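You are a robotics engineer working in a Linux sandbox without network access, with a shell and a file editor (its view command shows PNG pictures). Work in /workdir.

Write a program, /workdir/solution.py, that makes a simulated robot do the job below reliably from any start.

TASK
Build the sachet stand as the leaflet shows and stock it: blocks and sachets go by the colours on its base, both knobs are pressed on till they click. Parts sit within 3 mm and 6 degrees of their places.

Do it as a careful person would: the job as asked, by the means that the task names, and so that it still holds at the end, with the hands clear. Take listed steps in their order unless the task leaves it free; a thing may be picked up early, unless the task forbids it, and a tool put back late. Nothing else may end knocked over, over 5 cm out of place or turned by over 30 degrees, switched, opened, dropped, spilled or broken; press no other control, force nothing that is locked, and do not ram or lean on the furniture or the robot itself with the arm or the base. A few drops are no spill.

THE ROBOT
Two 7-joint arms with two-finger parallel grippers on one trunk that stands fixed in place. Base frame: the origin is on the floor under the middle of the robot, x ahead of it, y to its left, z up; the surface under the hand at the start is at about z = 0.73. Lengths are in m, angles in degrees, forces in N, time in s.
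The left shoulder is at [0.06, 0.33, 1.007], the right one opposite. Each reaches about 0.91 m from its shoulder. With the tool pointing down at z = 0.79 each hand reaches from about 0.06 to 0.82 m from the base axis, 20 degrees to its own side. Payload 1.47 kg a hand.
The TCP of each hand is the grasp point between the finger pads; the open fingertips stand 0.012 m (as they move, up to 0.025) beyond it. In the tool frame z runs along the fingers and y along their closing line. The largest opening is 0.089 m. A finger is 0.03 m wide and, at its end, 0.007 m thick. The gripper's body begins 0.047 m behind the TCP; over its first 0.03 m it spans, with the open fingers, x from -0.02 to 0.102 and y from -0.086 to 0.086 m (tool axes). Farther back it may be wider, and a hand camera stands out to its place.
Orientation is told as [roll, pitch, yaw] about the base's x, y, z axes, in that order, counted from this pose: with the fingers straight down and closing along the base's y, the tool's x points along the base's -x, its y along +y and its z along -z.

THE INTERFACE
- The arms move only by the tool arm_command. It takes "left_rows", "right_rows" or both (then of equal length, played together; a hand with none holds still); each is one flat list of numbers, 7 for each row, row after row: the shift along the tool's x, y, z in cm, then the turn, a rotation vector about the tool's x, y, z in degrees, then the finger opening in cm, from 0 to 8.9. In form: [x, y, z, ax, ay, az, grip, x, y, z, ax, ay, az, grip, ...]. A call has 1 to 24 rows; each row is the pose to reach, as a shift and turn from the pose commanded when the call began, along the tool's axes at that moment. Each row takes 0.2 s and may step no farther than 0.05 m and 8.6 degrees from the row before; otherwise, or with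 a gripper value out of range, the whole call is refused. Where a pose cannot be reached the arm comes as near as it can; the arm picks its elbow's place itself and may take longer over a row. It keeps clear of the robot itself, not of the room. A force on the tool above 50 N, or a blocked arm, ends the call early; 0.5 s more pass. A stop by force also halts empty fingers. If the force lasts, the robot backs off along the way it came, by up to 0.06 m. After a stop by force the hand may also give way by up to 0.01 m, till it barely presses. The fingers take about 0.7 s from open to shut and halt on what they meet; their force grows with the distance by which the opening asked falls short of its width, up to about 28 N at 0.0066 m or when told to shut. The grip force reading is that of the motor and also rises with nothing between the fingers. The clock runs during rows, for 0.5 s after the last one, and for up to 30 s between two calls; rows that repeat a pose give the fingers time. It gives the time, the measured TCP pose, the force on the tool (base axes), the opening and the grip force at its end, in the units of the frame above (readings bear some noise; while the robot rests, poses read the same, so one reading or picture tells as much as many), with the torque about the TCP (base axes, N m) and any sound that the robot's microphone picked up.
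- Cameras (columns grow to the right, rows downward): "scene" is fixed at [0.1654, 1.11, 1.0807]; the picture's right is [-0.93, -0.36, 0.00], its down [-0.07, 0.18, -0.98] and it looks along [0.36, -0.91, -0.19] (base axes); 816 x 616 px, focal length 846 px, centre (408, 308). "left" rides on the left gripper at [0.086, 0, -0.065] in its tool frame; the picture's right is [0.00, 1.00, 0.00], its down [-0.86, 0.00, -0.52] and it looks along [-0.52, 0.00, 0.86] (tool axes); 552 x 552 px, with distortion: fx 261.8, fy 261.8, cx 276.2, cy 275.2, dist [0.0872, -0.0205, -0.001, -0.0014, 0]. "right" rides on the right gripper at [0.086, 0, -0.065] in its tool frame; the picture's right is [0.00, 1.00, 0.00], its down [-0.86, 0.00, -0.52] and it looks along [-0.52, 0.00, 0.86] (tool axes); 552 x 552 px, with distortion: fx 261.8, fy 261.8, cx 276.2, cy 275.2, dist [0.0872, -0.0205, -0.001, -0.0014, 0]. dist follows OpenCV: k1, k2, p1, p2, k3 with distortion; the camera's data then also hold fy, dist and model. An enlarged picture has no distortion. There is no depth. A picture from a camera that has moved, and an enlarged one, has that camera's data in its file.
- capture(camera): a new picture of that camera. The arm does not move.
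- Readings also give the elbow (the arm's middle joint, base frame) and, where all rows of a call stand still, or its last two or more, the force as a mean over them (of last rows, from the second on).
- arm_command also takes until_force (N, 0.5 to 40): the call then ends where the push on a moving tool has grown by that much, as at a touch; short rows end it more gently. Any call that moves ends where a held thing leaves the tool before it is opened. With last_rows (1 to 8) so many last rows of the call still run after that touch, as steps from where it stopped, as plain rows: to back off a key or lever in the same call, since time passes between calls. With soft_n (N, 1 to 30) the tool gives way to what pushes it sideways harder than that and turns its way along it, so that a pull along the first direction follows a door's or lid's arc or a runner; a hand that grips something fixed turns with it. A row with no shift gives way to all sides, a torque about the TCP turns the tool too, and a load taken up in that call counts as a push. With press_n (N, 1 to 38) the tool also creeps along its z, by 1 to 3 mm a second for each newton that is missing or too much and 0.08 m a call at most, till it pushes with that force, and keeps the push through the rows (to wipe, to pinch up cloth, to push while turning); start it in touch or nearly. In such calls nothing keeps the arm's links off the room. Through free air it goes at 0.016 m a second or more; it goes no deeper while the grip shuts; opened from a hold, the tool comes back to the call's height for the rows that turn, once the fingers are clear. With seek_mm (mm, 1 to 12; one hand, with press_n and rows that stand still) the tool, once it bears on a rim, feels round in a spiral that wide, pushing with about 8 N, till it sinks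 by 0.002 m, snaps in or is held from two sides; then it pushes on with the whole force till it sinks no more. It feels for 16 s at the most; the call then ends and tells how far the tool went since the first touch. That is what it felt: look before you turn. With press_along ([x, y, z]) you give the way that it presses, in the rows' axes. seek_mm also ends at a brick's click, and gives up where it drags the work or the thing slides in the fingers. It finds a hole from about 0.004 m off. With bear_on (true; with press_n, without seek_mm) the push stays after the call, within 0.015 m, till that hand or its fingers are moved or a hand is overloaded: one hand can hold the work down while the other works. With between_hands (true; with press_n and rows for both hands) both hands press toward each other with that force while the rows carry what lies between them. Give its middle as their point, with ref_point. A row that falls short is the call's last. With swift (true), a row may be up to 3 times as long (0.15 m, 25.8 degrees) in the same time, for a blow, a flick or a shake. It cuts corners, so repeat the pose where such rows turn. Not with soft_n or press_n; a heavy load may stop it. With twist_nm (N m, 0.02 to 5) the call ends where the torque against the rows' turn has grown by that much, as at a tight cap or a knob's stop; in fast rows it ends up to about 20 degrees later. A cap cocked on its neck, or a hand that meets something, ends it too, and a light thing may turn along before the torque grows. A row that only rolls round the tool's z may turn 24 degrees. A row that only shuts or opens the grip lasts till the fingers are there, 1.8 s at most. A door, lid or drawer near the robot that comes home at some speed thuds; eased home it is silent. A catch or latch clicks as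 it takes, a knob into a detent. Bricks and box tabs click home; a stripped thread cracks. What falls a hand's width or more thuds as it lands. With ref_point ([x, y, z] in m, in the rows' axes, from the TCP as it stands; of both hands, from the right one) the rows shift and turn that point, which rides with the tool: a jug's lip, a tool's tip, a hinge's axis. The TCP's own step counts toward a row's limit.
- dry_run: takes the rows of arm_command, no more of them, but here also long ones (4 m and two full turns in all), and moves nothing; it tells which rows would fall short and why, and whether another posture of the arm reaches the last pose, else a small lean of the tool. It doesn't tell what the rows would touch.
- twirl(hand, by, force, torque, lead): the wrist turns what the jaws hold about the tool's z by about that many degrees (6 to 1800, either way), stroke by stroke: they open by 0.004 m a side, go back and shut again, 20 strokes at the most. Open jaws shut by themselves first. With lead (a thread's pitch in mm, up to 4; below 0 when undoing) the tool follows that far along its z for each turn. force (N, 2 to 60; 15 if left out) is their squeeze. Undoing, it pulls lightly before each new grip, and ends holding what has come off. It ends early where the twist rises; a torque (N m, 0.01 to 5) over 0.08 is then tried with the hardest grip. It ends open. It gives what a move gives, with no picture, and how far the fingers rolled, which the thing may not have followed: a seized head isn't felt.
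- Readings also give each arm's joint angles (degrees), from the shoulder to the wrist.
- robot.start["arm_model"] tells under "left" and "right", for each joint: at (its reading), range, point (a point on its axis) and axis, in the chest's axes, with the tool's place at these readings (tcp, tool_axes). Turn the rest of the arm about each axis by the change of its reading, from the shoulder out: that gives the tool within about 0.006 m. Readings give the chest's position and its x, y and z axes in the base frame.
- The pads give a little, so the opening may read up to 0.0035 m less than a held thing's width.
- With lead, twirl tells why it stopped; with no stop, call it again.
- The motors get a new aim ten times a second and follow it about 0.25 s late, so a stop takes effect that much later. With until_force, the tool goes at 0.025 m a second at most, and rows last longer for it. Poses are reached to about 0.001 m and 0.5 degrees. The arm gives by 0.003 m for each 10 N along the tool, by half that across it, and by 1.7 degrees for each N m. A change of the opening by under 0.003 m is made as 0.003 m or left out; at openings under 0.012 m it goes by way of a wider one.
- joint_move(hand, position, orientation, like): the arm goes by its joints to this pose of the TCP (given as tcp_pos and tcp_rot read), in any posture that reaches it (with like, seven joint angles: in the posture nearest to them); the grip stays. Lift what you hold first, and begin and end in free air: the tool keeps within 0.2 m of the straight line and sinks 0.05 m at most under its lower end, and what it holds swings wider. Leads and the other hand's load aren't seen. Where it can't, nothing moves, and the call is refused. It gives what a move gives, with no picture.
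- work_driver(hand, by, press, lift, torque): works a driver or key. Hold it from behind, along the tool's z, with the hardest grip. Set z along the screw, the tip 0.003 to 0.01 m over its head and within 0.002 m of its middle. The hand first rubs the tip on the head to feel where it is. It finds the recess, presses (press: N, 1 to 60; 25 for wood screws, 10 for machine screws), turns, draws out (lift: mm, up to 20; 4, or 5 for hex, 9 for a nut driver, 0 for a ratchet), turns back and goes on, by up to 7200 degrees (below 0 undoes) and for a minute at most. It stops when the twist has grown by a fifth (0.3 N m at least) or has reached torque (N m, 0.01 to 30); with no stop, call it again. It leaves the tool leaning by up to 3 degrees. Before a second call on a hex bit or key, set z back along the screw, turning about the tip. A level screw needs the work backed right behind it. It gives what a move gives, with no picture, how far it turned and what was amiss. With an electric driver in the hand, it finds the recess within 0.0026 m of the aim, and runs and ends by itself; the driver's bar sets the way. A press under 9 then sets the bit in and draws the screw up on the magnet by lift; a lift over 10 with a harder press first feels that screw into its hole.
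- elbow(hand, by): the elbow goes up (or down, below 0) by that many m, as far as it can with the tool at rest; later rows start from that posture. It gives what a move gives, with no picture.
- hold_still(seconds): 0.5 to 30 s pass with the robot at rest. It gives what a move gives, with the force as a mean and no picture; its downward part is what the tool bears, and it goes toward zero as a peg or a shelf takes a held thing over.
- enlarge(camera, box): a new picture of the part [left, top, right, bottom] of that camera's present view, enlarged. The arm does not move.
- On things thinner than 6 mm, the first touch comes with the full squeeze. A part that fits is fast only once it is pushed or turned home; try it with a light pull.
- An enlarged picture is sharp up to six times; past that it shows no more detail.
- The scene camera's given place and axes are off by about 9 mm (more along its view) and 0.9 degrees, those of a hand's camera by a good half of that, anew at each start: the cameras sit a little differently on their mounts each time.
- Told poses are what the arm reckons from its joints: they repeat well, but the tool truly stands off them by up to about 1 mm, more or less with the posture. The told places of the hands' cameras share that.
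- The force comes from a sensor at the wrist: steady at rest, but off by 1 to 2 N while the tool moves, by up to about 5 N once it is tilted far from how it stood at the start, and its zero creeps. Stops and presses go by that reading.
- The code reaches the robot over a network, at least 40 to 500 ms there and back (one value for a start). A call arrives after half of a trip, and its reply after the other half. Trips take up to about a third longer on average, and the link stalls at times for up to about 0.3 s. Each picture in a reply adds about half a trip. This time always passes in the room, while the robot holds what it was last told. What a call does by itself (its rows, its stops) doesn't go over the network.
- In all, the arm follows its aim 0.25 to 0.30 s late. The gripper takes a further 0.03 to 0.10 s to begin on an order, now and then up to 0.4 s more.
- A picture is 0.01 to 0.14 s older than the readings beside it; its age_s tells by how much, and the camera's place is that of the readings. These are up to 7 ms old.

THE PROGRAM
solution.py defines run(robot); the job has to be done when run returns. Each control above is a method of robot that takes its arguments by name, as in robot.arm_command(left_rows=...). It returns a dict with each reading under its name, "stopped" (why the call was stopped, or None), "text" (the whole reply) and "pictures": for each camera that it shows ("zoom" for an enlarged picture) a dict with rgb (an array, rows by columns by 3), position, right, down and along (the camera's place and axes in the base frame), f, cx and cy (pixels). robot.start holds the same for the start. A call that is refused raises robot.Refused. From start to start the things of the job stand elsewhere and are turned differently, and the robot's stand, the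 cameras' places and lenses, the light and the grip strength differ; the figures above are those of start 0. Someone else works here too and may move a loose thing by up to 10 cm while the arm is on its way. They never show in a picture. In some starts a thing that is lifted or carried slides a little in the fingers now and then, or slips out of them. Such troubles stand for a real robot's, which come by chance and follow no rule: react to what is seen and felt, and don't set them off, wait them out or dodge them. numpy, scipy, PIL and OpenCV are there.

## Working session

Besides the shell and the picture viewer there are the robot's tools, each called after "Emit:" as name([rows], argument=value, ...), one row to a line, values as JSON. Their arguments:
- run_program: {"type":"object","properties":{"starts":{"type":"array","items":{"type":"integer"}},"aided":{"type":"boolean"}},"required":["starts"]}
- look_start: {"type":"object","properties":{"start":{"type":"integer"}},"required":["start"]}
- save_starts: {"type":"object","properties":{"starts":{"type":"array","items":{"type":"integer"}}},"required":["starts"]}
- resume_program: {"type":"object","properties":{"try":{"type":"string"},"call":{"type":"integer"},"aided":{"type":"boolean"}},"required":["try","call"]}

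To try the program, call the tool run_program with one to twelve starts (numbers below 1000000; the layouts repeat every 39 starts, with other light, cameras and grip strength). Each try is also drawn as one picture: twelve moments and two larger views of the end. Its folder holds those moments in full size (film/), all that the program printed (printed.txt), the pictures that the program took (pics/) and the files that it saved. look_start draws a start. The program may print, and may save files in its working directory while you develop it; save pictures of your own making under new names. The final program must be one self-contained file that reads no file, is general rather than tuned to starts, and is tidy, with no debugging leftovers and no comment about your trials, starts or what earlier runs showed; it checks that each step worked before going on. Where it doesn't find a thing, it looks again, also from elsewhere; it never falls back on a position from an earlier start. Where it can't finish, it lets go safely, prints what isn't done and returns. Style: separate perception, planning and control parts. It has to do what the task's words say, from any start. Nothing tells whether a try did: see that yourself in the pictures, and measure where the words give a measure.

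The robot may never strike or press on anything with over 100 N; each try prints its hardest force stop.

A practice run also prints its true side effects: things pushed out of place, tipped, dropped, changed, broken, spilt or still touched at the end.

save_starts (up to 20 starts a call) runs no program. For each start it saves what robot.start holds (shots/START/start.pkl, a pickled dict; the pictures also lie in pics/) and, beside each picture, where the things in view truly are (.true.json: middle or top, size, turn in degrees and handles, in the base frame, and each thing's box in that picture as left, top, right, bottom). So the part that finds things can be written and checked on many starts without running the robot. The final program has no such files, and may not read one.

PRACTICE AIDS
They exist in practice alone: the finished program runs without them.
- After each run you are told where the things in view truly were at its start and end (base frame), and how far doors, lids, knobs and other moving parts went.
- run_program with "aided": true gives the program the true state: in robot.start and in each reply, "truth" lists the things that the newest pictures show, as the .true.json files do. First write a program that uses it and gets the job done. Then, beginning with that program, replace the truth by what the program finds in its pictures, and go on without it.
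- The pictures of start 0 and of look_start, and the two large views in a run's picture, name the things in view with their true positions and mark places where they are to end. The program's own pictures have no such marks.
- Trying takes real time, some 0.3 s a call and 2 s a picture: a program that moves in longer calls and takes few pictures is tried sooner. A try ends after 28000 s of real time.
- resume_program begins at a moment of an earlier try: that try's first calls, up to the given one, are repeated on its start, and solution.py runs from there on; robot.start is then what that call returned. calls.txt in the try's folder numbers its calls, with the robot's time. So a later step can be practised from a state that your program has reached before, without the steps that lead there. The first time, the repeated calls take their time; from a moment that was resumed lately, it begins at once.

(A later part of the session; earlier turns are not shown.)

```bash
cd /workdir; cat src/30_edges.py src/42_search.py
```

```text
# ----------------------------------------------------------------------------
# Perception, part 1: cameras, and fitting the parts' edges to pictures.
# ----------------------------------------------------------------------------

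FIXED = (0,) * 6


class Frame:
    """A pose within its parent.  A fit may move it from its prior by about its spread."""

    def __init__(self, T=None, parent=None, spread=FIXED):
        self.T, self.parent = np.eye(4) if T is None else T.copy(), parent
        self.loosen(spread)

    def loosen(self, spread):
        self.prior, self.spread = self.T.copy(), np.array(spread, float)

    @property
    def world(self):
        return self.T if self.parent is None else self.parent.world @ self.T

    @property
    def chain(self):
        return [self] + ([] if self.parent is None else self.parent.chain)

    def attach(self, parent, world=None):
        world = self.world if world is None else world
        self.T, self.parent = world.copy() if parent is None else inv(parent.world) @ world, parent


class Body(Frame):
    """A shape at a pose.  A fit seeks its edges, unless it only stands in the way."""

    def __init__(self, shape, T, parent=None):
        super().__init__(T, parent)
        self.shape, self.sought = shape, False
        self.seen = self.matched = 0

    @property
    def support(self):
        return self.matched / max(self.seen, 1)

    @property
    def corners(self):
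        return apply(self.world, self.shape.corners)

    @property
    def middle(self):
        return apply(self.world, self.shape.middle)


class View:
    """A picture and its camera: the told place, corrected for the mount and for the drift of the arm."""

    def __init__(self, picture, mount, drift=None):
        self.rgb = np.ascontiguousarray(picture["rgb"])
        self.size = np.array(self.rgb.shape[1::-1])
        self.focal = np.array([picture["f"], picture.get("fy", picture["f"])], float)
        self.centre = np.array([picture["cx"], picture["cy"]]) - 0.5
        self.dist = np.asarray(picture.get("dist", np.zeros(5)), float)
        camera = shift(*(1000 * np.asarray(picture["position"])))
        axes = np.array([picture["right"], picture["down"], picture["along"]]).T
        camera[:3, :3] = Rotation.from_matrix(axes).as_matrix()
        self.told, self.mount, self.drift, self.screens = camera @ inv(CAMERA), mount, drift or Frame(), []
        self.tone = cv2.GaussianBlur(np.log(self.rgb.astype(np.float32) + 14), (0, 0), 0.8)
        self.grain = 1.5 * float(np.median(np.abs(np.diff(self.tone, axis=1)).mean(2))) + 0.001

    @property
    def tool(self):
        return self.told @ self.drift.T

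    @property
    def T(self):
        return self.tool @ CAMERA @ self.mount.T

    def pixels(self, local):
        """Pixels of points given in the camera's frame; far outside the picture where they are out of sight."""
        n = local[..., :2] / np.maximum(local[..., 2:], 1.0)
        r2 = (n ** 2).sum(-1, keepdims=True)
        k1, k2, p1, p2, k3 = self.dist
        skew = 2 * n * (n @ [p2, p1])[..., None] + r2 * [p2, p1]
        bent = n * (1 + r2 * (k1 + r2 * (k2 + r2 * k3))) + skew
        return np.where(r2 < 3.5, bent, n * 10) * self.focal + self.centre

    def project(self, points):
        return self.pixels(apply(inv(self.T), points))

    def rays(self, pixels):
        K = np.array([[self.focal[0], 0, self.centre[0]], [0, self.focal[1], self.centre[1]], [0, 0, 1]])
        n = cv2.undistortPoints(np.asarray(pixels, float).reshape(-1, 1, 2), K, self.dist)[:, 0]
        return np.c_[n, np.ones(len(n))] @ self.T[:3, :3].T

    def on_level(self, pixels, z):
        rays, eye = self.rays(pixels), self.T[:3, 3]
        return eye + rays * ((z - eye[2]) / rays[:, 2:])

    def inside(self, pixels, border=2):
        return ((pixels > border) & (pixels < self.size - 1 - border)).all(-1)

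    def shows(self, points, bodies=()):
        """Which points are in the picture, hidden neither by the grippers nor by the bodies."""
        shown = self.inside(self.project(points))
        eye = self.T[:3, 3]
        for other in [*bodies, *self.screens]:
            back = inv(other.world)
            margin = -0.25 if other.sought else 1.0
            shown[shown] = ~other.shape.hides(apply(back, points[shown]), apply(back, eye), margin)
        return shown


def lookup(image, pixels):
    """Interpolated values of the image at an (a, b, 2) array of pixels."""
    return cv2.remap(image, pixels.astype(np.float32), None, cv2.INTER_LINEAR, borderMode=cv2.BORDER_REPLICATE)


class Trace:
    """The edge points of one body in one view, and the steps of tone found across them."""

    def __init__(self, view, body, points, tangents, reach):
        self.view, self.body = view, body
        relative = inv(view.T) @ body.world
        local = apply(relative, points)
        pixels = view.pixels(local)
        along = view.pixels(apply(relative, points + 0.5 * tangents)) - pixels
        zoom = view.focal[0] / np.maximum(local[:, 2], 1.0)
        keep = np.linalg.norm(along, axis=1) > 0.12 * zoom
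        self.points, self.origin, self.zoom = points[keep], pixels[keep], zoom[keep]
        self.count = len(self.points)
        if not self.count:
            return
        along = unit(along[keep])
        self.normals = np.c_[-along[:, 1], along[:, 0]]
        self.half = int(np.clip(reach * np.median(self.zoom), 3, 80)) + 3
        across = np.arange(-self.half - 1, self.half + 2)
        lines = self.origin[:, None] + across[:, None] * self.normals[:, None]
        tone = np.mean([lookup(view.tone, lines + s * along[:, None]) for s in (-3, -1.5, 0, 1.5, 3)], axis=0)
        slope = np.sqrt((((tone[:, 2:] - tone[:, :-2]) / 2) ** 2).mean(2)) * view.inside(lines[:, 1:-1], 1)
        left, middle, right = slope[:, :-2], slope[:, 1:-1], slope[:, 2:]
        peak = np.where((middle > left) & (middle >= right), middle, 0)
        best = np.argsort(-peak, axis=1)[:, :8]
        left, middle, right, peak = (np.take_along_axis(a, best, 1) for a in (left, middle, right, peak))
        self.steps = best + 1 - self.half + (right - left) / np.maximum(4 * middle - 2 * left - 2 * right, 1e-9)
        near = ndimage.maximum_filter1d(slope, 9, axis=1)[:, 1:-1]
        contrast = (peak / np.maximum(np.take_along_axis(near, best, 1), 1e-9)) ** 0.7
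        excess = np.clip(peak - 1.2 * view.grain, 0, None)
        self.strength = contrast * excess / (excess + 2.0 * view.grain + 0.004)

    def offsets(self):
        """Where the edge points now fall along their search lines, and how that changes with each frame."""
        view, camera = self.view, self.view.T
        local = apply(inv(camera) @ self.body.world, self.points)
        pixels = view.pixels(local)
        g = np.stack([((view.pixels(local + 0.01 * e) - pixels) * self.normals).sum(1) / 0.01
                      for e in np.eye(3)], axis=1)
        slopes = {}
        for frame, T, sign in [(view.mount, camera, -1), (view.drift, view.tool, -1),
                               *((frame, frame.world, 1) for frame in self.body.chain)]:
            back = inv(T) @ camera
            own = sign * g @ back[:3, :3].T
            slopes[frame] = slopes.get(frame, 0) + np.c_[own, np.radians(np.cross(apply(back, local), own))]
        return ((pixels - self.origin) * self.normals).sum(1), slopes

    def match(self, offsets, width):
        """The way from each point to its most likely step of tone, in pixels, and the trust in that."""
        ways = self.steps - offsets[:, None]
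        trust = self.strength * np.exp(-0.5 * (ways / self.width(width)[:, None]) ** 2)
        best = trust.argmax(1)[:, None]
        return np.take_along_axis(ways, best, 1)[:, 0], np.take_along_axis(trust, best, 1)[:, 0]

    def width(self, millimetres):
        return np.hypot(millimetres * self.zoom, 0.6)

    def scores(self, moves, width):
        """How well the edges would fit if the points were moved by each row of moves (pixels)."""
        line = np.arange(-2 * self.half, 2 * self.half + 1) / 2
        table = (self.strength[:, :, None] * np.exp(
            -0.5 * ((self.steps[:, :, None] - line) / self.width(width)[:, None, None]) ** 2)).max(1)
        table[:, [0, -1]] = 0
        index = np.clip(np.rint(2 * moves + 2 * self.half).astype(np.int32), 0, len(line) - 1)
        return table[np.arange(self.count), index].sum(1)


def trace_all(views, bodies, reach, carrier=None):
    """The traces of the sought bodies, or only those that move with the frame carrier."""
    traces = []
    for view in views:
        sought = [b for b in bodies if b.sought and carrier in (None, view.drift, *b.chain)]
        if not sought:
            continue
        outlines = [b.shape.outline(apply(inv(b.world), view.T[:3, 3])) for b in sought]
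        shown = view.shows(np.vstack([apply(b.world, o[0]) for b, o in zip(sought, outlines)]), bodies)
        parts = np.split(shown, np.cumsum([len(o[0]) for o in outlines])[:-1])
        traces += [Trace(view, b, o[0][keep], o[1][keep], reach)
                   for b, o, keep in zip(sought, outlines, parts) if keep.any()]
    return [t for t in traces if t.count]


def hunt(views, bodies, frame, spans, rounds=3, pull=0.01, draws=2500):
    """Search widely for the frame's pose, within spans (shifts and turns about its own axes)."""
    spans, back = np.array(spans, float), inv(frame.world)
    radius = max((np.linalg.norm(apply(back, b.corners), axis=1).mean() for b in bodies if frame in b.chain), default=0)
    size = max(spans[:3].max(), np.radians(spans[3:].max()) * radius)
    traces = trace_all(views, bodies, 1.6 * size, frame)
    if not traces:
        return
    slopes = [t.offsets()[1][frame] for t in traces]
    random = np.random.default_rng(0)
    leaders, scale = np.zeros((1, 6)), 1.0
    for _ in range(rounds):
        tries = leaders[random.integers(len(leaders), size=draws)] + scale * spans * random.uniform(-1, 1, (draws, 6))
        tries = np.vstack([leaders, tries.clip(-spans, spans)])
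        width = max(0.12 * scale * size, 0.25)
        score = sum(t.scores(tries @ s.T, width) for t, s in zip(traces, slopes))
        score = score * (1 - pull * ((tries / np.maximum(spans, 1e-9)) ** 2).sum(1))
        leaders = tries[np.argsort(-score)[:draws // 150]]
        scale *= 0.35
    frame.T = frame.T @ twist(leaders[0])


def hunt_from(views, bodies, frame, starts, spans):
    """Search from each of the starts and keep the best pose: the present one, unless another is clearly better."""
    results = []
    for k, T in enumerate([frame.T, *starts]):
        frame.T = T.copy()
        if k:
            hunt(views, bodies, frame, spans, 2)
        if not any(max(gap(frame.T, other)) < 0.7 for _, other in results):
            frame.prior = frame.T.copy()
            results.append((refine(views, bodies, (0.6, 0.3), frame) * (1.0 if k else 1.04), frame.T))
    frame.T = max(results, key=lambda r: r[0])[1]
    frame.prior = frame.T.copy()


def refine(views, bodies, widths=(0.8, 0.4, 0.2), only=None):
    """Adjust the loose frames together, or only one, till the edges lie on the steps of tone.  Returns how well."""
    frames = [*(f for b in bodies if b.sought for f in b.chain), *(v.mount for v in views), *(v.drift for v in views)]
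    frames = [f for f in dict.fromkeys(frames) if f.spread.any() and only in (None, f)]
    columns = {f: 6 * k + np.arange(6) for k, f in enumerate(frames)}
    stiffness = np.concatenate([1 / np.maximum(f.spread, 1e-4) ** 2 for f in frames] + [np.zeros(0)])
    for width in widths:
        traces = trace_all(views, bodies, 3 * width, only)
        for _ in range(3 if frames else 0):
            H = np.diag(stiffness)
            g = -stiffness * np.concatenate([untwist(inv(f.prior) @ f.T) for f in frames])
            for trace in traces:
                offsets, slopes = trace.offsets()
                ways, trust = trace.match(offsets, width)
                loose = [f for f in slopes if f in columns]
                if loose:
                    J, index = np.hstack([slopes[f] for f in loose]), np.concatenate([columns[f] for f in loose])
                    weighted = J.T * (trust / (2 * trace.width(width)) ** 2)
                    H[np.ix_(index, index)] += weighted @ J
                    g[index] += weighted @ ways
            step = np.linalg.solve(H, g)
            for frame in frames:
                frame.T = frame.T @ twist(step[columns[frame]])
    for body in bodies:
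        body.seen = body.matched = 0
    total = 0.0
    for trace in traces:
        trust = trace.match(trace.offsets()[0], 0.3)[1]
        trace.body.seen += trace.count
        trace.body.matched += int((trust > 0.2).sum())
        total += trust.sum()
    return total / (sum(t.count for t in traces) + 30)


def prepare(bodies, spreads):
    """Set up a fit: the frames in spreads are loose, and what rides on them shows its edges."""
    for frame in dict.fromkeys([*spreads, *(f for b in bodies for f in b.chain)]):
        frame.loosen(spreads.get(frame, FIXED))
    for body in bodies:
        body.sought = any(f in spreads for f in body.chain)
# ----------------------------------------------------------------------------
# Perception, part 3: finding a part that has fallen, however it lies.
# ----------------------------------------------------------------------------

DEPTHS = TABLE + np.r_[-2:70:0.8, 70:210:1.2]
SLANTS = np.radians(np.arange(-72, 73, 9))


def painted(view, tint):
    """Where the picture shows that tint."""
    return likeness(tint_of(view.tone, np.percentile(view.tone[::8, ::8, 1], 60)), tint) > 0.1


def resemblance(views, thing, others):
    """The share of the thing's visible surface that has its tint."""
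    corners = apply(thing.world, thing.shape.wire)
    inner = (corners + np.random.default_rng(0).permutation(corners)) / 2
    hits = [painted(view, thing.tint)[tuple(view.project(inner[view.shows(inner, others)]).astype(int).T[::-1])] for view in views]
    return np.concatenate([*hits, np.zeros(20)]).mean()


def right_way_up(views, thing, bodies):
    """From -1 to 1: whether the part's marks are lighter than the places where they would be if it were upside down."""
    marks = thing.kind.marks
    pair = apply(thing.world, marks), apply(thing.world, marks * (1, 1, -1) + thing.shape.high[2] * UP)
    lighter = [np.zeros(5)]
    for view in views if len(marks) else ():
        here, there = (lookup(view.tone, view.project(points)[None])[0].mean(1) for points in pair)
        lighter.append((here - there)[view.shows(pair[0], bodies) & view.shows(pair[1], bodies)])
    return np.tanh(np.concatenate(lighter).mean() / 0.15)


class Crests:
    """The thin edges of a view.  Each spans a plane with the eye."""

    def __init__(self, view):
        slope = np.gradient(view.tone, axis=1) + 1j * np.gradient(view.tone, axis=0)
        doubled = ndimage.gaussian_filter((slope ** 2).mean(2), 0.7)
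        size, across = np.sqrt(np.abs(doubled)).astype(np.float32), np.exp(0.5j * np.angle(doubled))
        across, pixels = np.dstack([across.real, across.imag]), np.dstack(np.meshgrid(*map(np.arange, view.size)))
        ahead, behind = (lookup(size, pixels + side * across) for side in (1, -1))
        crest = (size > ahead) & (size >= behind) & (size > 1.2 * view.grain + 0.006)
        crest &= size > 0.3 * ndimage.maximum_filter(size, 7)
        crest[0, 0] = True
        centred = pixels + across * ((ahead - behind) / np.maximum(4 * size - 2 * ahead - 2 * behind, 1e-9))[..., None]
        self.view, self.eye, self.pixels = view, view.T[:3, 3], centred[crest]
        self.rays = unit(view.rays(self.pixels))
        self.planes = unit(np.cross(self.rays, view.rays(self.pixels + across[crest][:, ::-1] * (1, -1))))
        self.away, nearest = ndimage.distance_transform_edt(~crest, return_indices=True)
        self.nearest = (np.cumsum(crest) - 1).reshape(crest.shape)[tuple(nearest)]

    def vouch(self, points):
        """How well each point lies on an edge of this view, and that edge's plane."""
        column, row = np.rint(self.view.project(points)).clip(0, self.view.size - 1).astype(int).T
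        planes = self.planes[self.nearest[row, column]]
        miss = ((points - self.eye) * planes).sum(1)
        return (self.away[row, column] < 3) * np.exp(-0.5 * (miss / 0.8) ** 2), planes


def edge_cloud(views, tint, bodies):
    """Points on edges by that tint that the views agree on, off the table and the bodies, and the edges' directions."""
    crests, found = [Crests(view) for view in views], []
    for own in crests:
        beside = ndimage.maximum_filter(ndimage.minimum_filter(painted(own.view, tint), 3), 23)
        chosen = np.flatnonzero(beside[tuple(own.pixels.astype(int).clip(0, own.view.size - 1).T[::-1])])
        chosen = chosen[::len(chosen) // 3000 + 1]
        rays, planes = own.rays[chosen], own.planes[chosen]
        points = own.eye + (rays[:, None] * ((DEPTHS - own.eye[2]) / rays[:, 2:])[..., None]).reshape(-1, 3)
        votes = [other.vouch(points) for other in crests if other is not own]
        likely = np.flatnonzero(sum(weight for weight, _ in votes) > 1.7)
        ray = likely // len(DEPTHS)
        ways = np.stack([np.cross(rays, planes), rays], axis=1)[ray].transpose(0, 2, 1) @ [np.cos(SLANTS), np.sin(SLANTS)]
        agreed = sum(weight[likely, None] * np.exp(-0.5 * ((plane[likely, None] @ ways)[:, 0] / 0.09) ** 2)
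                     for weight, plane in votes)
        points, ways = points[likely], np.take_along_axis(ways, agreed.argmax(1)[:, None, None], 2)[..., 0]
        height = points[:, 2] - TABLE
        for body in bodies:
            height = np.minimum(height, body.shape.distances(apply(inv(body.world), points), 2.0))
        score = agreed.max(1) * np.where(height < -3, 0, np.where(height < 1.5, 1.25, 1))
        order = np.lexsort((-score, ray))
        best = order[np.unique(ray[order], return_index=True)[1]]
        best = best[(score[best] > 0.9 + 0.33 * len(votes)) & (height[best] >= 1.5)]
        found.append(np.c_[points[best], ways[best]])
    return np.hsplit(np.vstack(found), 2)


def straight_runs(points, ways, count):
    """Frames on the longest straight edges of the cloud, with z along them."""
    def members(point, way):
        offsets = points - point
        return ((np.linalg.norm(np.cross(offsets, way), axis=1) < 1.5 + 0.05 * np.abs(offsets @ way))
                & (np.abs(offsets @ way) < 35) & (np.abs(ways @ way) > 0.94))

    runs = [members(point, way) for point, way in zip(points[::3], ways[::3])]
    unused, frames = np.ones(len(points), bool), []
    while runs and len(frames) < count:
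        run = max(runs, key=lambda r: (r & unused).sum())
        if (run & unused).sum() < 6:
            break
        unused &= ~run
        middle = points[run].mean(0)
        frames.append(along(middle, np.linalg.svd(points[run] - middle, full_matrices=False)[2][0]))
    return frames


def along(point, way):
    T, x = shift(*point), unit(np.cross(way, np.eye(3)[np.abs(way).argmin()]))
    T[:3, :3] = np.c_[x, np.cross(way, x), way]
    return T


@functools.lru_cache(maxsize=None)
def edge_distances(shape):
    """The distance from the shape's edges for each millimetre cube in and around it."""
    clear, (points, tangents) = np.ones((shape.high - shape.low).astype(int) + 25, bool), shape.drawn
    for step in (-1, 0, 1):
        clear[tuple(np.rint(points + step * tangents - shape.low + 12).astype(int).T)] = False
    return ndimage.distance_transform_edt(clear).astype(np.float32)


def explained(shape, backs, points, width):
    """How many of the points lie on the shape's edges, for each of the inverse poses."""
    field = edge_distances(shape)
    local = (backs[:, :3].astype(np.float32) @ np.c_[points, np.ones(len(points))].T.astype(np.float32))
    cells = (local + (12.5 - shape.low)[:, None].astype(np.float32)).astype(np.int32)
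    nearness = np.exp(-0.5 * (field / width) ** 2).ravel()
    return nearness[np.ravel_multi_index(tuple(cells.transpose(1, 0, 2)), field.shape, mode="clip")].sum(1)


def fallen_poses(thing, views, bodies, count=8):
    """The poses in which the thing best explains the edges that the bodies do not."""
    shape, (points, ways) = thing.shape, edge_cloud(views, thing.tint, bodies)
    random = np.random.default_rng(0)
    anchors = np.array([along(point, side * way) for point, way in zip(*shape.drawn) for side in (1, -1)
                        if point[0] + 1e-3 * point[1] >= 0])
    spins = np.array([pose(yaw=angle) for angle in np.arange(0, 360, np.clip(400 / shape.radius, 5, 12))])
    found = []
    for frame in straight_runs(points, ways, 10):
        near = random.permutation(points[np.linalg.norm(points - frame[:3, 3], axis=1) < 2 * shape.radius])
        backs = (anchors[:, None] @ (spins @ inv(frame))).reshape(-1, 4, 4)
        backs = backs[np.argsort(-explained(shape, backs, near[:120], 3.5))[:12]]
        for scale in (1.0, 0.6, 0.3, 0.15):
            nudges = scale * random.normal(size=(150, 6)) * np.repeat([2.5, 150 / shape.radius], 3)
            tries = shift(*shape.middle) @ np.array([np.eye(4), *map(twist, nudges)]) @ shift(*-shape.middle) @ backs[:, None]
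            scores = explained(shape, tries.reshape(-1, 4, 4), near[:250], 1 + 2 * scale).reshape(len(backs), -1)
            backs = tries[np.arange(len(backs)), scores.argmax(1)]
        found += zip(explained(shape, backs, points, 1.2), map(inv, backs))
    return distinct([T for _, T in sorted(found, key=lambda f: -f[0])], shape)[:count]


def rolled_poses(thing, views, bodies, poses):
    """The ways in which a round part may rest at the places where these poses show its tint best."""
    middle, places = thing.shape.middle, []
    for T in sorted(poses, key=lambda T: -resemblance(views, Thing(thing.kind, T), bodies)):
        if all(np.linalg.norm(apply(T, middle) - place) > 12 for place in places):
            places.append(apply(T, middle))
    turns = [(0, 0), (0, 180), *((yaw, 90) for yaw in range(0, 360, 30))]
    return [pose(place, *turn) @ shift(*-middle) for place in places[:3] for turn in turns]


def distinct(poses, shape):
    """The poses without those in which the shape stands as in an earlier one."""
    kept = []
    for T in poses:
        if all(np.linalg.norm(apply(T, shape.middle) - apply(other, shape.middle)) > 4 or T[:3, 2] @ other[:3, 2] < 0.99
               or abs(T[:3, 0] @ other[:3, 0]) < 0.99 and not isinstance(shape, Turned) for other in kept):
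            kept.append(T)
    return kept


def upside_down(shape):
    return shift(*shape.middle) @ pose(roll=180) @ shift(*-shape.middle)


def settled(shape, T, room):
    """The pose made exactly level, if the shape all but lies flat on the table or on one of the room's bodies."""
    if isinstance(shape, Turned) and 10 < lean(T) < 170:
        T = T @ pose(yaw=np.degrees(np.arctan2(T[2, 1], T[2, 0])))
    axis = T[:3, np.abs(T[2, :3]).argmax()]
    tilt = np.degrees(np.cross(axis, UP * np.sign(axis[2])))
    middle = apply(T, shape.middle)
    flat = shift(*middle) @ twist(np.r_[0, 0, 0, tilt]) @ shift(*-middle) @ T
    floors = [TABLE] + [high[2] for low, high in room.bounds if ((low < middle) & (middle < high))[:2].all()]
    flat = raised(flat, min(np.array(floors) - apply(flat, shape.corners)[:, 2].min(), key=abs))
    return flat if np.abs(apply(flat, shape.corners) - apply(T, shape.corners)).max() < 2.0 else T
```

```bash
cd /workdir; cat src/40_finding.py; cat dev/dbg.py; cat dev/res.sh dev/log.sh dev/rp.py; cat tmp/opt.py tmp/opt_drops.py
```

```text
# ----------------------------------------------------------------------------
# Perception, part 2: finding parts on the table, and telling their colours.
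# ----------------------------------------------------------------------------

CELL = 2.0
GRID = np.stack(np.meshgrid(np.arange(260, 1020, CELL), np.arange(-560, 560, CELL), indexing="ij"), axis=-1)


class Thing(Body):
    """A part of the kit, where it is believed to be."""

    def __init__(self, kind, T, parent=None, colour=None):
        super().__init__(kind.shape, T, parent)
        self.kind, self.colour, self.home, self.lost = kind, colour, None, False

    def __str__(self):
        return f"{self.colour} {self.kind.name}" if self.colour else self.kind.name

    @property
    def tint(self):
        return self.colour or self.kind.tint


def tint_of(tone, table=0.0):
    return np.stack([tone[..., 0] - tone[..., 1], tone[..., 2] - tone[..., 1], tone[..., 1] - table], axis=-1)


def likeness(tint, name):
    """How much the tints look like the named one, from 0 to 1."""
    leeway = (0.35, 0.3, 1.5) if name in COLOURS else (0.14, 0.14, 0.5)
    return np.exp(-0.5 * (((tint - TINTS[name]) / leeway) ** 2).sum(-1))


def colour_at(views, points, bodies):
    """The kit colour that most of the visible points show, or None."""
    votes = np.zeros(len(COLOURS))
    for view in views:
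        shown = points[view.shows(points, bodies)]
        if len(shown):
            tint = tint_of(lookup(view.tone, view.project(shown)[None])[0])[:, :2]
            keys = np.array([TINTS[c][:2] for c in COLOURS])
            votes += ((unit(tint) @ unit(keys).T > 0.9) & (tint @ unit(keys).T > 0.35)).sum(0)
    return COLOURS[votes.argmax()] if votes.max() >= 5 and votes.max() > 0.7 * votes.sum() else None


def level(height):
    return np.dstack([GRID, np.full(GRID.shape[:2], TABLE + height)])


def cells_shown(view, height, bodies=()):
    coarse = level(height)[::4, ::4]
    shown = view.shows(coarse.reshape(-1, 3), bodies).reshape(coarse.shape[:2])
    return ndimage.binary_erosion(shown).repeat(4, 0).repeat(4, 1)


class Layer:
    """A picture laid flat on one level above the table, with the directions of its edges."""

    def __init__(self, view, height):
        self.shown = cells_shown(view, height)
        tone = lookup(view.tone, view.project(level(height)))
        wood = self.shown & (tone[..., 1] - tone[..., 2] > 0.15) & (tone[..., 0] > tone[..., 1] - 0.05)
        self.tint = tint_of(tone, np.median(tone[wood, 1]) if wood.any() else 4.7)
        on_table = ndimage.uniform_filter(wood.astype(float), 90) > 0.15 * ndimage.uniform_filter(self.shown * 1.0, 90)
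        self.wood = wood
        self.shown &= on_table | (height == 0)
        slope = np.gradient(tone, axis=0) + 1j * np.gradient(tone, axis=1)
        doubled = (slope ** 2).mean(2)
        size = np.abs(doubled) + 1e-9
        self.edges = (doubled / size * np.sqrt(size) / (np.sqrt(size) + 0.04) * self.shown).astype(np.complex64)

    def fit(self, points, tangents, yaws):
        """For each cell, how well the edges fit there at the best of the yaws, and that yaw."""
        size = [fft.next_fast_len(n + 70) for n in self.edges.shape]
        spectrum = fft.fft2(ndimage.gaussian_filter(self.edges, 0.7), size)
        lengthwise = np.abs(tangents[:, 0]) > np.abs(tangents[:, 1])
        weights = 1 / np.sqrt(np.where(lengthwise, lengthwise.sum(), (~lengthwise).sum()))
        weights /= weights.sum()
        best, which = np.full(self.edges.shape, -1.0), np.zeros(self.edges.shape)
        for yaw in yaws:
            turn = np.exp(1j * np.radians(yaw))
            at, way = (points @ [1, 1j, 0]) * turn / CELL, (tangents @ [1, 1j, 0]) * turn
            template = np.zeros(size, np.complex64)
            np.add.at(template, (np.rint(at.real).astype(int), np.rint(at.imag).astype(int)), -weights * way ** 2)
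            score = fft.ifft2(spectrum * fft.fft2(template).conj()).real[:best.shape[0], :best.shape[1]]
            which[score > best] = yaw
            best = np.maximum(best, score)
        return best, which


def sightings(view, kind, rest, tints, count=3):
    """The likeliest poses of a part that lies on the table like rest, as (score, pose, tint)."""
    top = apply(rest, kind.shape.corners)[:, 2].max()
    points, tangents = kind.shape.outline(apply(inv(rest), 1e4 * UP))
    points, tangents = apply(rest, points), tangents @ rest[:3, :3].T
    uppermost = (np.abs(tangents[:, 2]) < 0.2) & (points[:, 2] > top - 1)
    points, tangents = points[uppermost], tangents[uppermost]
    reach = np.linalg.norm(points[:, :2], axis=1).max()
    period = 180 if lean(rest) < 1 else 360
    yaws = [0] if kind is KNOB and lean(rest) < 1 else np.arange(0, period, np.degrees(5 / reach))
    layer = Layer(view, top)
    fit, yaw = layer.fit(points, tangents, yaws)
    found = []
    for tint in tints:
        paint = ndimage.gaussian_filter(likeness(layer.tint, tint), np.ptp(points[:, :2], axis=0).min() / CELL / 4)
        score = fit * (0.15 + paint)
        for _ in range(count):
            cell = np.unravel_index(score.argmax(), score.shape)
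            found.append((score[cell], pose((*GRID[cell], TABLE), yaw[cell]) @ rest, tint))
            score[np.linalg.norm(GRID - GRID[cell], axis=-1) < 15] = 0
    return found


def bare_table(views, things):
    """The cells of the table on which nothing stands but the known things."""
    shown = strange = 0
    for view in views:
        layer = Layer(view, 0)
        behind = ndimage.binary_dilation(layer.shown & ~cells_shown(view, 0, things), iterations=4)
        shown = shown + layer.shown
        strange = strange + (layer.shown & ~behind & ~(layer.wood & (likeness(layer.tint, "oak") > 0.2)))
    bare = ndimage.median_filter(strange < 0.4 * shown, 3)
    bare[:int(np.median(bare.argmax(0)[np.abs(GRID[0, :, 1]) < 300]))] = False
    return bare


def find_leaflet(views, base):
    """The room that the leaning leaflet behind the base takes up, or None if it does not show."""
    paper = np.zeros(GRID.shape[:2], bool)
    for view in views:
        layer = Layer(view, 0)
        paper |= layer.shown & (likeness(layer.tint, "paper") > 0.45) & (layer.tint[..., 2] > -0.12 - layer.tint[..., 1])
    paper &= GRID[..., 0] > base.T[0, 3] + 60
    labels, count = ndimage.label(ndimage.binary_opening(paper, np.ones((3, 3))))
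    sizes = ndimage.sum(paper, labels, range(1, count + 1))
    patch = np.isin(labels, 1 + np.flatnonzero(sizes > 600)) & (np.abs(GRID[..., 1] - base.T[1, 3]) < 380)
    columns = np.flatnonzero(patch.any(0))
    if len(columns) < 30:
        return None
    x, y = GRID[patch.argmax(0)[columns], columns].T
    slopes = np.radians(np.arange(-25, 25.1, 1))
    ahead = x * np.cos(slopes)[:, None] + y * np.sin(slopes)[:, None]
    foot = np.percentile(ahead, 8, axis=1)
    best = (np.abs(ahead - foot[:, None]) < 4).sum(1).argmax()
    T = pose((0, 0, TABLE), np.degrees(slopes[best])) @ shift(foot[best])
    side = apply(inv(T), np.c_[x, y, x])[:, 1]
    wedge = [(a, b, z) for a, z in ((0, 0), (0, 6), (165, 260), (260, 260), (260, 0)) for b in (side.min() - 15, side.max() + 15)]
    return Body(Shape([wedge]), T)
import pickle, time as _time, traceback, io, os
np.set_printoptions(suppress=True, linewidth=200, precision=2)
import builtins
_print, _said = builtins.print, []
def print(*a, **k):
    if SPY is None: return _print(*a, **k)
    line = ' '.join(str(v) for v in a); _said.append(line)
    with open('log.txt', 'a') as f: f.write(line + '\n')
_KIT = {k.name: k for k in (BASE, PLATE_RACK, SACHET_RACK, BLOCK, SACHET, BOARD, RAIL, BAR, KNOB, SIGN)}
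class _Spy:
    truth = None
    def __init__(s, robot): s.r, s.n, s.start, s.Refused, s.t, s.wait = robot, 0, robot.start, robot.Refused, 0, 0
    def __getattr__(s, name):
        def call(**kw):
            t = _time.time()
            try: r = getattr(s.r, name)(**kw)
            except s.Refused as e: print('REFUSED', name, e); raise
            s.truth = r.get('truth') or s.truth; s.n += 1; s.wait += _time.time() - t; s.t = r.get('time', s.t)
            for k, p in r.get('pictures', {}).items(): p['file'] = '%03d_%s' % (s.n, k)
            odd = {k: v for k, v in r.items() if not k.startswith(('left_', 'right_', 'chest', 'text', 'pictures', 'time', 'stopped', 'truth')) and 'allow' not in k}
            if name in ('arm_command', 'joint_move') and (odd or r.get('stopped') or 'until_force' in kw):
                side = kw.get('hand') or ('left' if 'left_rows' in kw else 'right')
                print('   #%d %.0fs %s' % (s.n, s.t, side[0]), 1000 * np.array(r[side + '_tcp_pos']), 'F', r[side + '_wrist_force'], 'w', r[side + '_grip_width'], (r.get('stopped') or '').replace('stopped in row', 'STOP').replace('the force on the tool changed', '')[:(8 if 'was asked' in (r.get('stopped') or '') else 90)], str(odd)[:200] if odd else '')
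            return r
        return call
class _P(pickle.Pickler):
    def persistent_id(s, o):
        if isinstance(o, Kind): return ('kind', o.name)
        if isinstance(o, Shape):
            for k in _KIT.values():
                if k.shape is o: return ('shape', k.name)
            if hasattr(o, 'args'): return ('grip', o.args)
        if isinstance(o, Grasp) and 0: pass
        if isinstance(o, _Spy): return ('robot', 0)
        if isinstance(o, type) and o.__module__ == View.__module__: return ('class', o.__name__)
class _U(pickle.Unpickler):
    robot = None
    def persistent_load(s, i):
        return {'kind': lambda n: _KIT[n], 'shape': lambda n: _KIT[n].shape, 'grip': lambda a: gripper_shape(*a), 'robot': lambda n: s.robot, 'class': lambda n: globals()[n]}[i[0]](i[1])
_gs = gripper_shape
def gripper_shape(*a, **k):
    s = _gs(*a, **k)
    if not k: s.args = a
    return s
_vi = View.__init__
def _view_init(s, picture, *a, **k):
    _vi(s, picture, *a, **k); s.file = picture.get('file')
View.__init__ = _view_init
View.__getstate__ = lambda s: {k: v for k, v in s.__dict__.items() if k not in ('rgb', 'tone', 'layers')}
Hand.__getstate__ = lambda s: {k: v for k, v in s.__dict__.items() if k != 'readings'}
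def _dump(name, o):
    with open(name, 'wb') as f: _P(f).dump(o)
def _load(name, robot=None):
    u = _U(open(name, 'rb')); u.robot = robot; return u.load()
def _views(views, folder):
    calls = [int(l.split()[0]) for l in open(folder + '/calls.txt') if l.split()[-1] in ('enlarge', 'capture')]
    files = dict(zip(calls[::-1], sorted((f for f in os.listdir(folder + '/pics') if f.endswith('png')), key=lambda f: -int(f.split('_')[0]))))
    for v in views:
        v.rgb = np.ascontiguousarray(cv2.imread(f'{folder}/pics/' + files[int(v.file.split('_')[0])])[..., ::-1]); v.tone = cv2.GaussianBlur(np.log(v.rgb.astype(np.float32) + 14), (0, 0), 0.8)
SPY = None
def _p(T): return '(%.1f %.1f %.1f | %.1f %.1f %.1f)' % tuple(untwist(T))
def HOLD0(thing): return next(h.taken.pinch for h in BUILDER.hands if h.load is thing)
def _trace_scene(name):
    f = getattr(Scene, name)
    def g(s, views, *a, **k):
        if SPY is None: return f(s, views, *a, **k)
        if name == 'locate' and a[0].kind is SACHET_RACK: return f(s, views, *a, **k)
        tag = 'fit_%03d_%s' % (SPY.n, name); os.makedirs('fits', exist_ok=True)
        _dump(f'fits/{tag}.pkl', (s, views, a, k)); t = _time.time()
        if name == 'recover': pickle.dump(SPY.truth, open(f'fits/truth_{SPY.n:03d}.pkl', 'wb'))
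        r = f(s, views, *a, **k)
        print('  ', tag, '%.1fs' % (_time.time() - t), ' '.join('%s:%d/%.2f' % (str(b).replace(' ', '_'), b.seen, b.support) for b in s.things if b.sought and b.seen and name != 'recover'), r if name != 'identify' else (a, r and _p(r.T))[1])
        if name == 'gauge': print('      hold', _p(inv(HOLD0(a[0])) @ a[0].parent.T), 'drift', _p(a[0].parent.parent.T))
        if name == 'recover' and SPY.truth: print('      truth', [(t['name'], np.round(1000 * np.array(t['centre']), 1).tolist(), {k: v for k, v in t.items() if k not in ('name', 'centre', 'box', 'size')}) for t in SPY.truth if 'centre' in t and np.linalg.norm(1000 * np.array(t['centre']) - a[0].middle) < 25], 'middle', a[0].middle)
        if name in ('locate', 'inspect', 'recover'): th = a[name == 'inspect']; print('      at', _p(th.world), 'in parent', _p(th.T) if th.parent else '')
        if name == 'calibrate': print('      mounts', [_p(m.T) for m in dict.fromkeys(v.mount for v in views)], 'base', _p(s.base.T), 'play', np.abs([untwist(v.drift.T) for v in views]).max(0))
        return r
    setattr(Scene, name, g)
for _n in ('identify', 'calibrate', 'locate', 'measure', 'inspect', 'recover', 'gauge'): _trace_scene(_n)
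_measure = Builder.measure
def _m(s, hand, step, *a, **k):
    seat = _measure(s, hand, step, *a, **k)
    print('      miss', _p(inv(seat) @ hand.load.world), 'hold', _p(inv(hand.taken.pinch) @ hand.hold.T), 'drift', _p(hand.drift.T), _p(hand.partner.drift.T), 'base', _p(s.scene.base.T)); return seat
Builder.measure = _m
_lower = Builder.lower
def _l(s, hand, seat, *a):
    h = _lower(s, hand, seat, *a); print('      low', _p(inv(seat) @ hand.load.world)); return h
Builder.lower = _l
def _g(g): return 'w%d bite %.0f at (%.0f %.0f %.0f) z(%.2f %.2f %.2f)' % (g.width, g.bite, *g.T[:3, 3], *g.T[:3, 2])
_adv = Builder.advance
LAST = 99
def _a(s, step):
    if s.steps.index(step) > LAST: raise Stuck('enough')
    step.n = getattr(step, 'n', 0) + 1
    if step.n > 24: raise Stuck('too long')
    _dump('state_%03d.pkl' % SPY.n, s); s._t = _time.time(); s._step = step; _adv(s, step)
Builder.advance = _a
_pick = Builder.pick
def _pk(s, thing, p):
    print('== #%d %.0fs' % (SPY.n, SPY.t), thing, p.hand.side, 'tilt %d' % round(180 - lean(p.sites[0].T @ p.grasp.T)), _g(p.grasp), 'open %.0f cost %.1f sites %d (%.1fs)' % (p.sites[0].fingers(p.grasp)[1], p.cost, len(p.sites), _time.time() - s._t))
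    _pick(s, thing, p); k = s.steps.index(s._step)
    if k in DROPS and k not in _dropped and s._step.takes(thing): _dropped.add(k); _drop(s, p.hand, k)
Builder.pick = _pk
DROPS, _dropped = (), set()
def _drop(s, hand, k):
    """practice only: let the part fall on its way"""
    r = np.random.default_rng(int(1e4 * abs(s.scene.base.T[0, 3])) % 100000 + k)
    room = Room(s.scene.without(hand.load))
    p = next(plans([hand], [hand.grasp], seats(room, s._step.kind, s._step.seat(s.scene.base)), limit=40), None)
    path = p and s.way(hand, hover(hand, p.sites[0]))
    if not path: return
    poses = [hand.aim]
    for T in path: poses += line(poses[-1], T, 35)
    n = min(len(poses), int(r.integers(2, 7)))
    hand.move(*poses[1:n])
    rows = []
    for T in (poses[n:n + 2] + [poses[-1]] * 2)[:2]:
        v = untwist(inv(hand.aim) @ T); rows += [*(v[:3] / 10), *v[3:], min(88.8, hand.width + 30) / 10]
    print('   DROP at', _p(hand.load.world))
    hand.note(hand.robot.arm_command(**{hand.side + '_rows': [float(v) for v in rows]})); hand.aim = hand.T
    hand.opening = min(88.8, hand.width)
    raise Lost(hand.let_go(), 'was dropped for practice')
def _note(name, text):
    f = getattr(Builder, name)
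    def g(s, *a):
        print('-- #%d %.0fs' % (SPY.n, SPY.t), name, text(*a), '(%.1fs)' % (_time.time() - s._t)); return f(s, *a)
    setattr(Builder, name, g)
_note('insert', lambda step, p: '%s tilt %d open/drop %s cost %.1f' % (p.hand.side, round(180 - lean(p.sites[0].T @ p.grasp.T)), p.sites[0].fingers(p.grasp)[1:], p.cost))
_note('hand_over', lambda h, g, T: '%s gives %s, taken %s at %s' % (h.side, _g(h.grasp), _g(g), _p(T)))
_note('set_down', lambda p: _p(p.sites[0].T))
_note('put_away', lambda h: h.side)
_note('search', lambda t: '%s from %s' % (t, t.middle))
_grip = Hand.grip
def _gr(s, opening):
    _grip(s, opening)
    if SPY and not opening: print('   #%d shut w %.1f f %s F' % (SPY.n, s.width, s.read('grasp_force')), s.read('wrist_force'))
Hand.grip = _gr
_init = Builder.__init__
def _bi(s, robot):
    global BUILDER
    BUILDER = s; _init(s, robot)
Builder.__init__ = _bi
BUILDER = None
_run = run
def run(robot):
    global SPY, BUILDER
    SPY = _Spy(robot); t = _time.time()
    try:
        if RESUME:
            BUILDER = b = _load(RESUME, SPY); _dropped.update(range(sum(s.done for s in b.steps) + (not REDROP))); SPY.n = int(RESUME[-7:-4]); readings = dict(robot.start)
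            for h in b.hands: h.readings = readings
            if 'left_tcp_pos' not in readings: b.hands[0].note(robot.hold_still(seconds=0.5)); SPY.n += 1
            b.build(); b.stand_clear()
        else: _run(SPY)
    except Exception:
        [print(l) for l in traceback.format_exc().splitlines()]
        if BUILDER: _dump('state_%03d.pkl' % SPY.n, BUILDER)
    print('END calls', SPY.n, 'sim', SPY.t, 'real %.0f waiting %.0f' % (_time.time() - t, SPY.wait))
    _print('; '.join(l[:110] for l in _said if not l.startswith((' ', '==', '--', 'fitted', 'Traceback')))[-900:], '| fitted', sum(l.startswith('fitted') for l in _said))
RESUME, REDROP = None, False
#!/bin/bash
# res.sh RUN CALL [startS] [extra python]: build solution.py for resuming
cd /workdir; d=$(ls -d runs/$(printf %03d $1)_*${3:-}); echo "RESUME='/workdir/$d/state_$(printf %03d $2).pkl'" > tmp/res.py; echo "${4:-}" >> tmp/res.py; dev/mk.sh dev/dbg.py tmp/res.py; basename $d
#!/bin/bash
# compact view of a run's prints: log.sh RUN[_startS] [from] [to]
f=$(ls -d /workdir/runs/$1*/ | head -1)log.txt
sed -e 's/stopped in row \([0-9]*\) ([a-z]* hand): the force on the tool chang.*/STOP \1/' -e 's/ err \[[^]]*\]//' -e 's/ T \[[^]]*\]//' -e 's/ in parent $//' -e 's/^   *//' $f | awk -v a=${2:-0} -v b=${3:-99999} '{ if (match($0,/(#|fit_)[0-9]+/)) {s=substr($0,RSTART,RLENGTH); gsub(/[^0-9]/,"",s); n=s+0} if (n>=a && n<=b) print }' | cut -c1-220
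"""replay tools: from rp import *; sc,views,a,k=fitcase('011_start0',84)"""
from tools import *
exec(compile(open('/workdir/dev/dbg.py').read(),'dbg','exec'),globals())
P=_p; G_=_g; load_=_load; Thing.lost=False
def rundir(r):
    r=str(r); return (glob.glob(f'/workdir/runs/{r}') or glob.glob(f'/workdir/runs/{int(r):03d}_*'))[0]
def fitcase(run,n,which=0):
    d=rundir(run); f=sorted(glob.glob(f'{d}/fits/fit_{n:03d}_*.pkl'))[which]
    sc,views,a,k=_load(f); _views(views,d); return sc,views,a,k,f.split('_')[-1][:-4]
def report(sc): return ' '.join('%s:%d/%.2f' % (str(b).replace(' ', '_'), b.seen, b.support) for b in sc.things if b.sought and b.seen)
if __name__=='__main__':
    ims=[]
    for n in sys.argv[2:]:
        sc,views,a,k,name=fitcase(sys.argv[1],int(n)); r=getattr(sc,name)(views,*a,**k); print(name,r,report(sc))
        ims+=[overlay(v,sc.bodies,gain=1.3) for v in views]
    sheet(ims,min(3,len(ims)) if len(ims)!=4 else 2)
DROPS = ()
class _D:
    def __contains__(s, k):
        u = np.random.default_rng(1000 * k + int(abs(BUILDER.scene.base.T[1, 3]) * 1000) % 997).random()
        return u < (0 if k < 3 else 0.15 if k < 9 else 0.6)
DROPS = _D()
```

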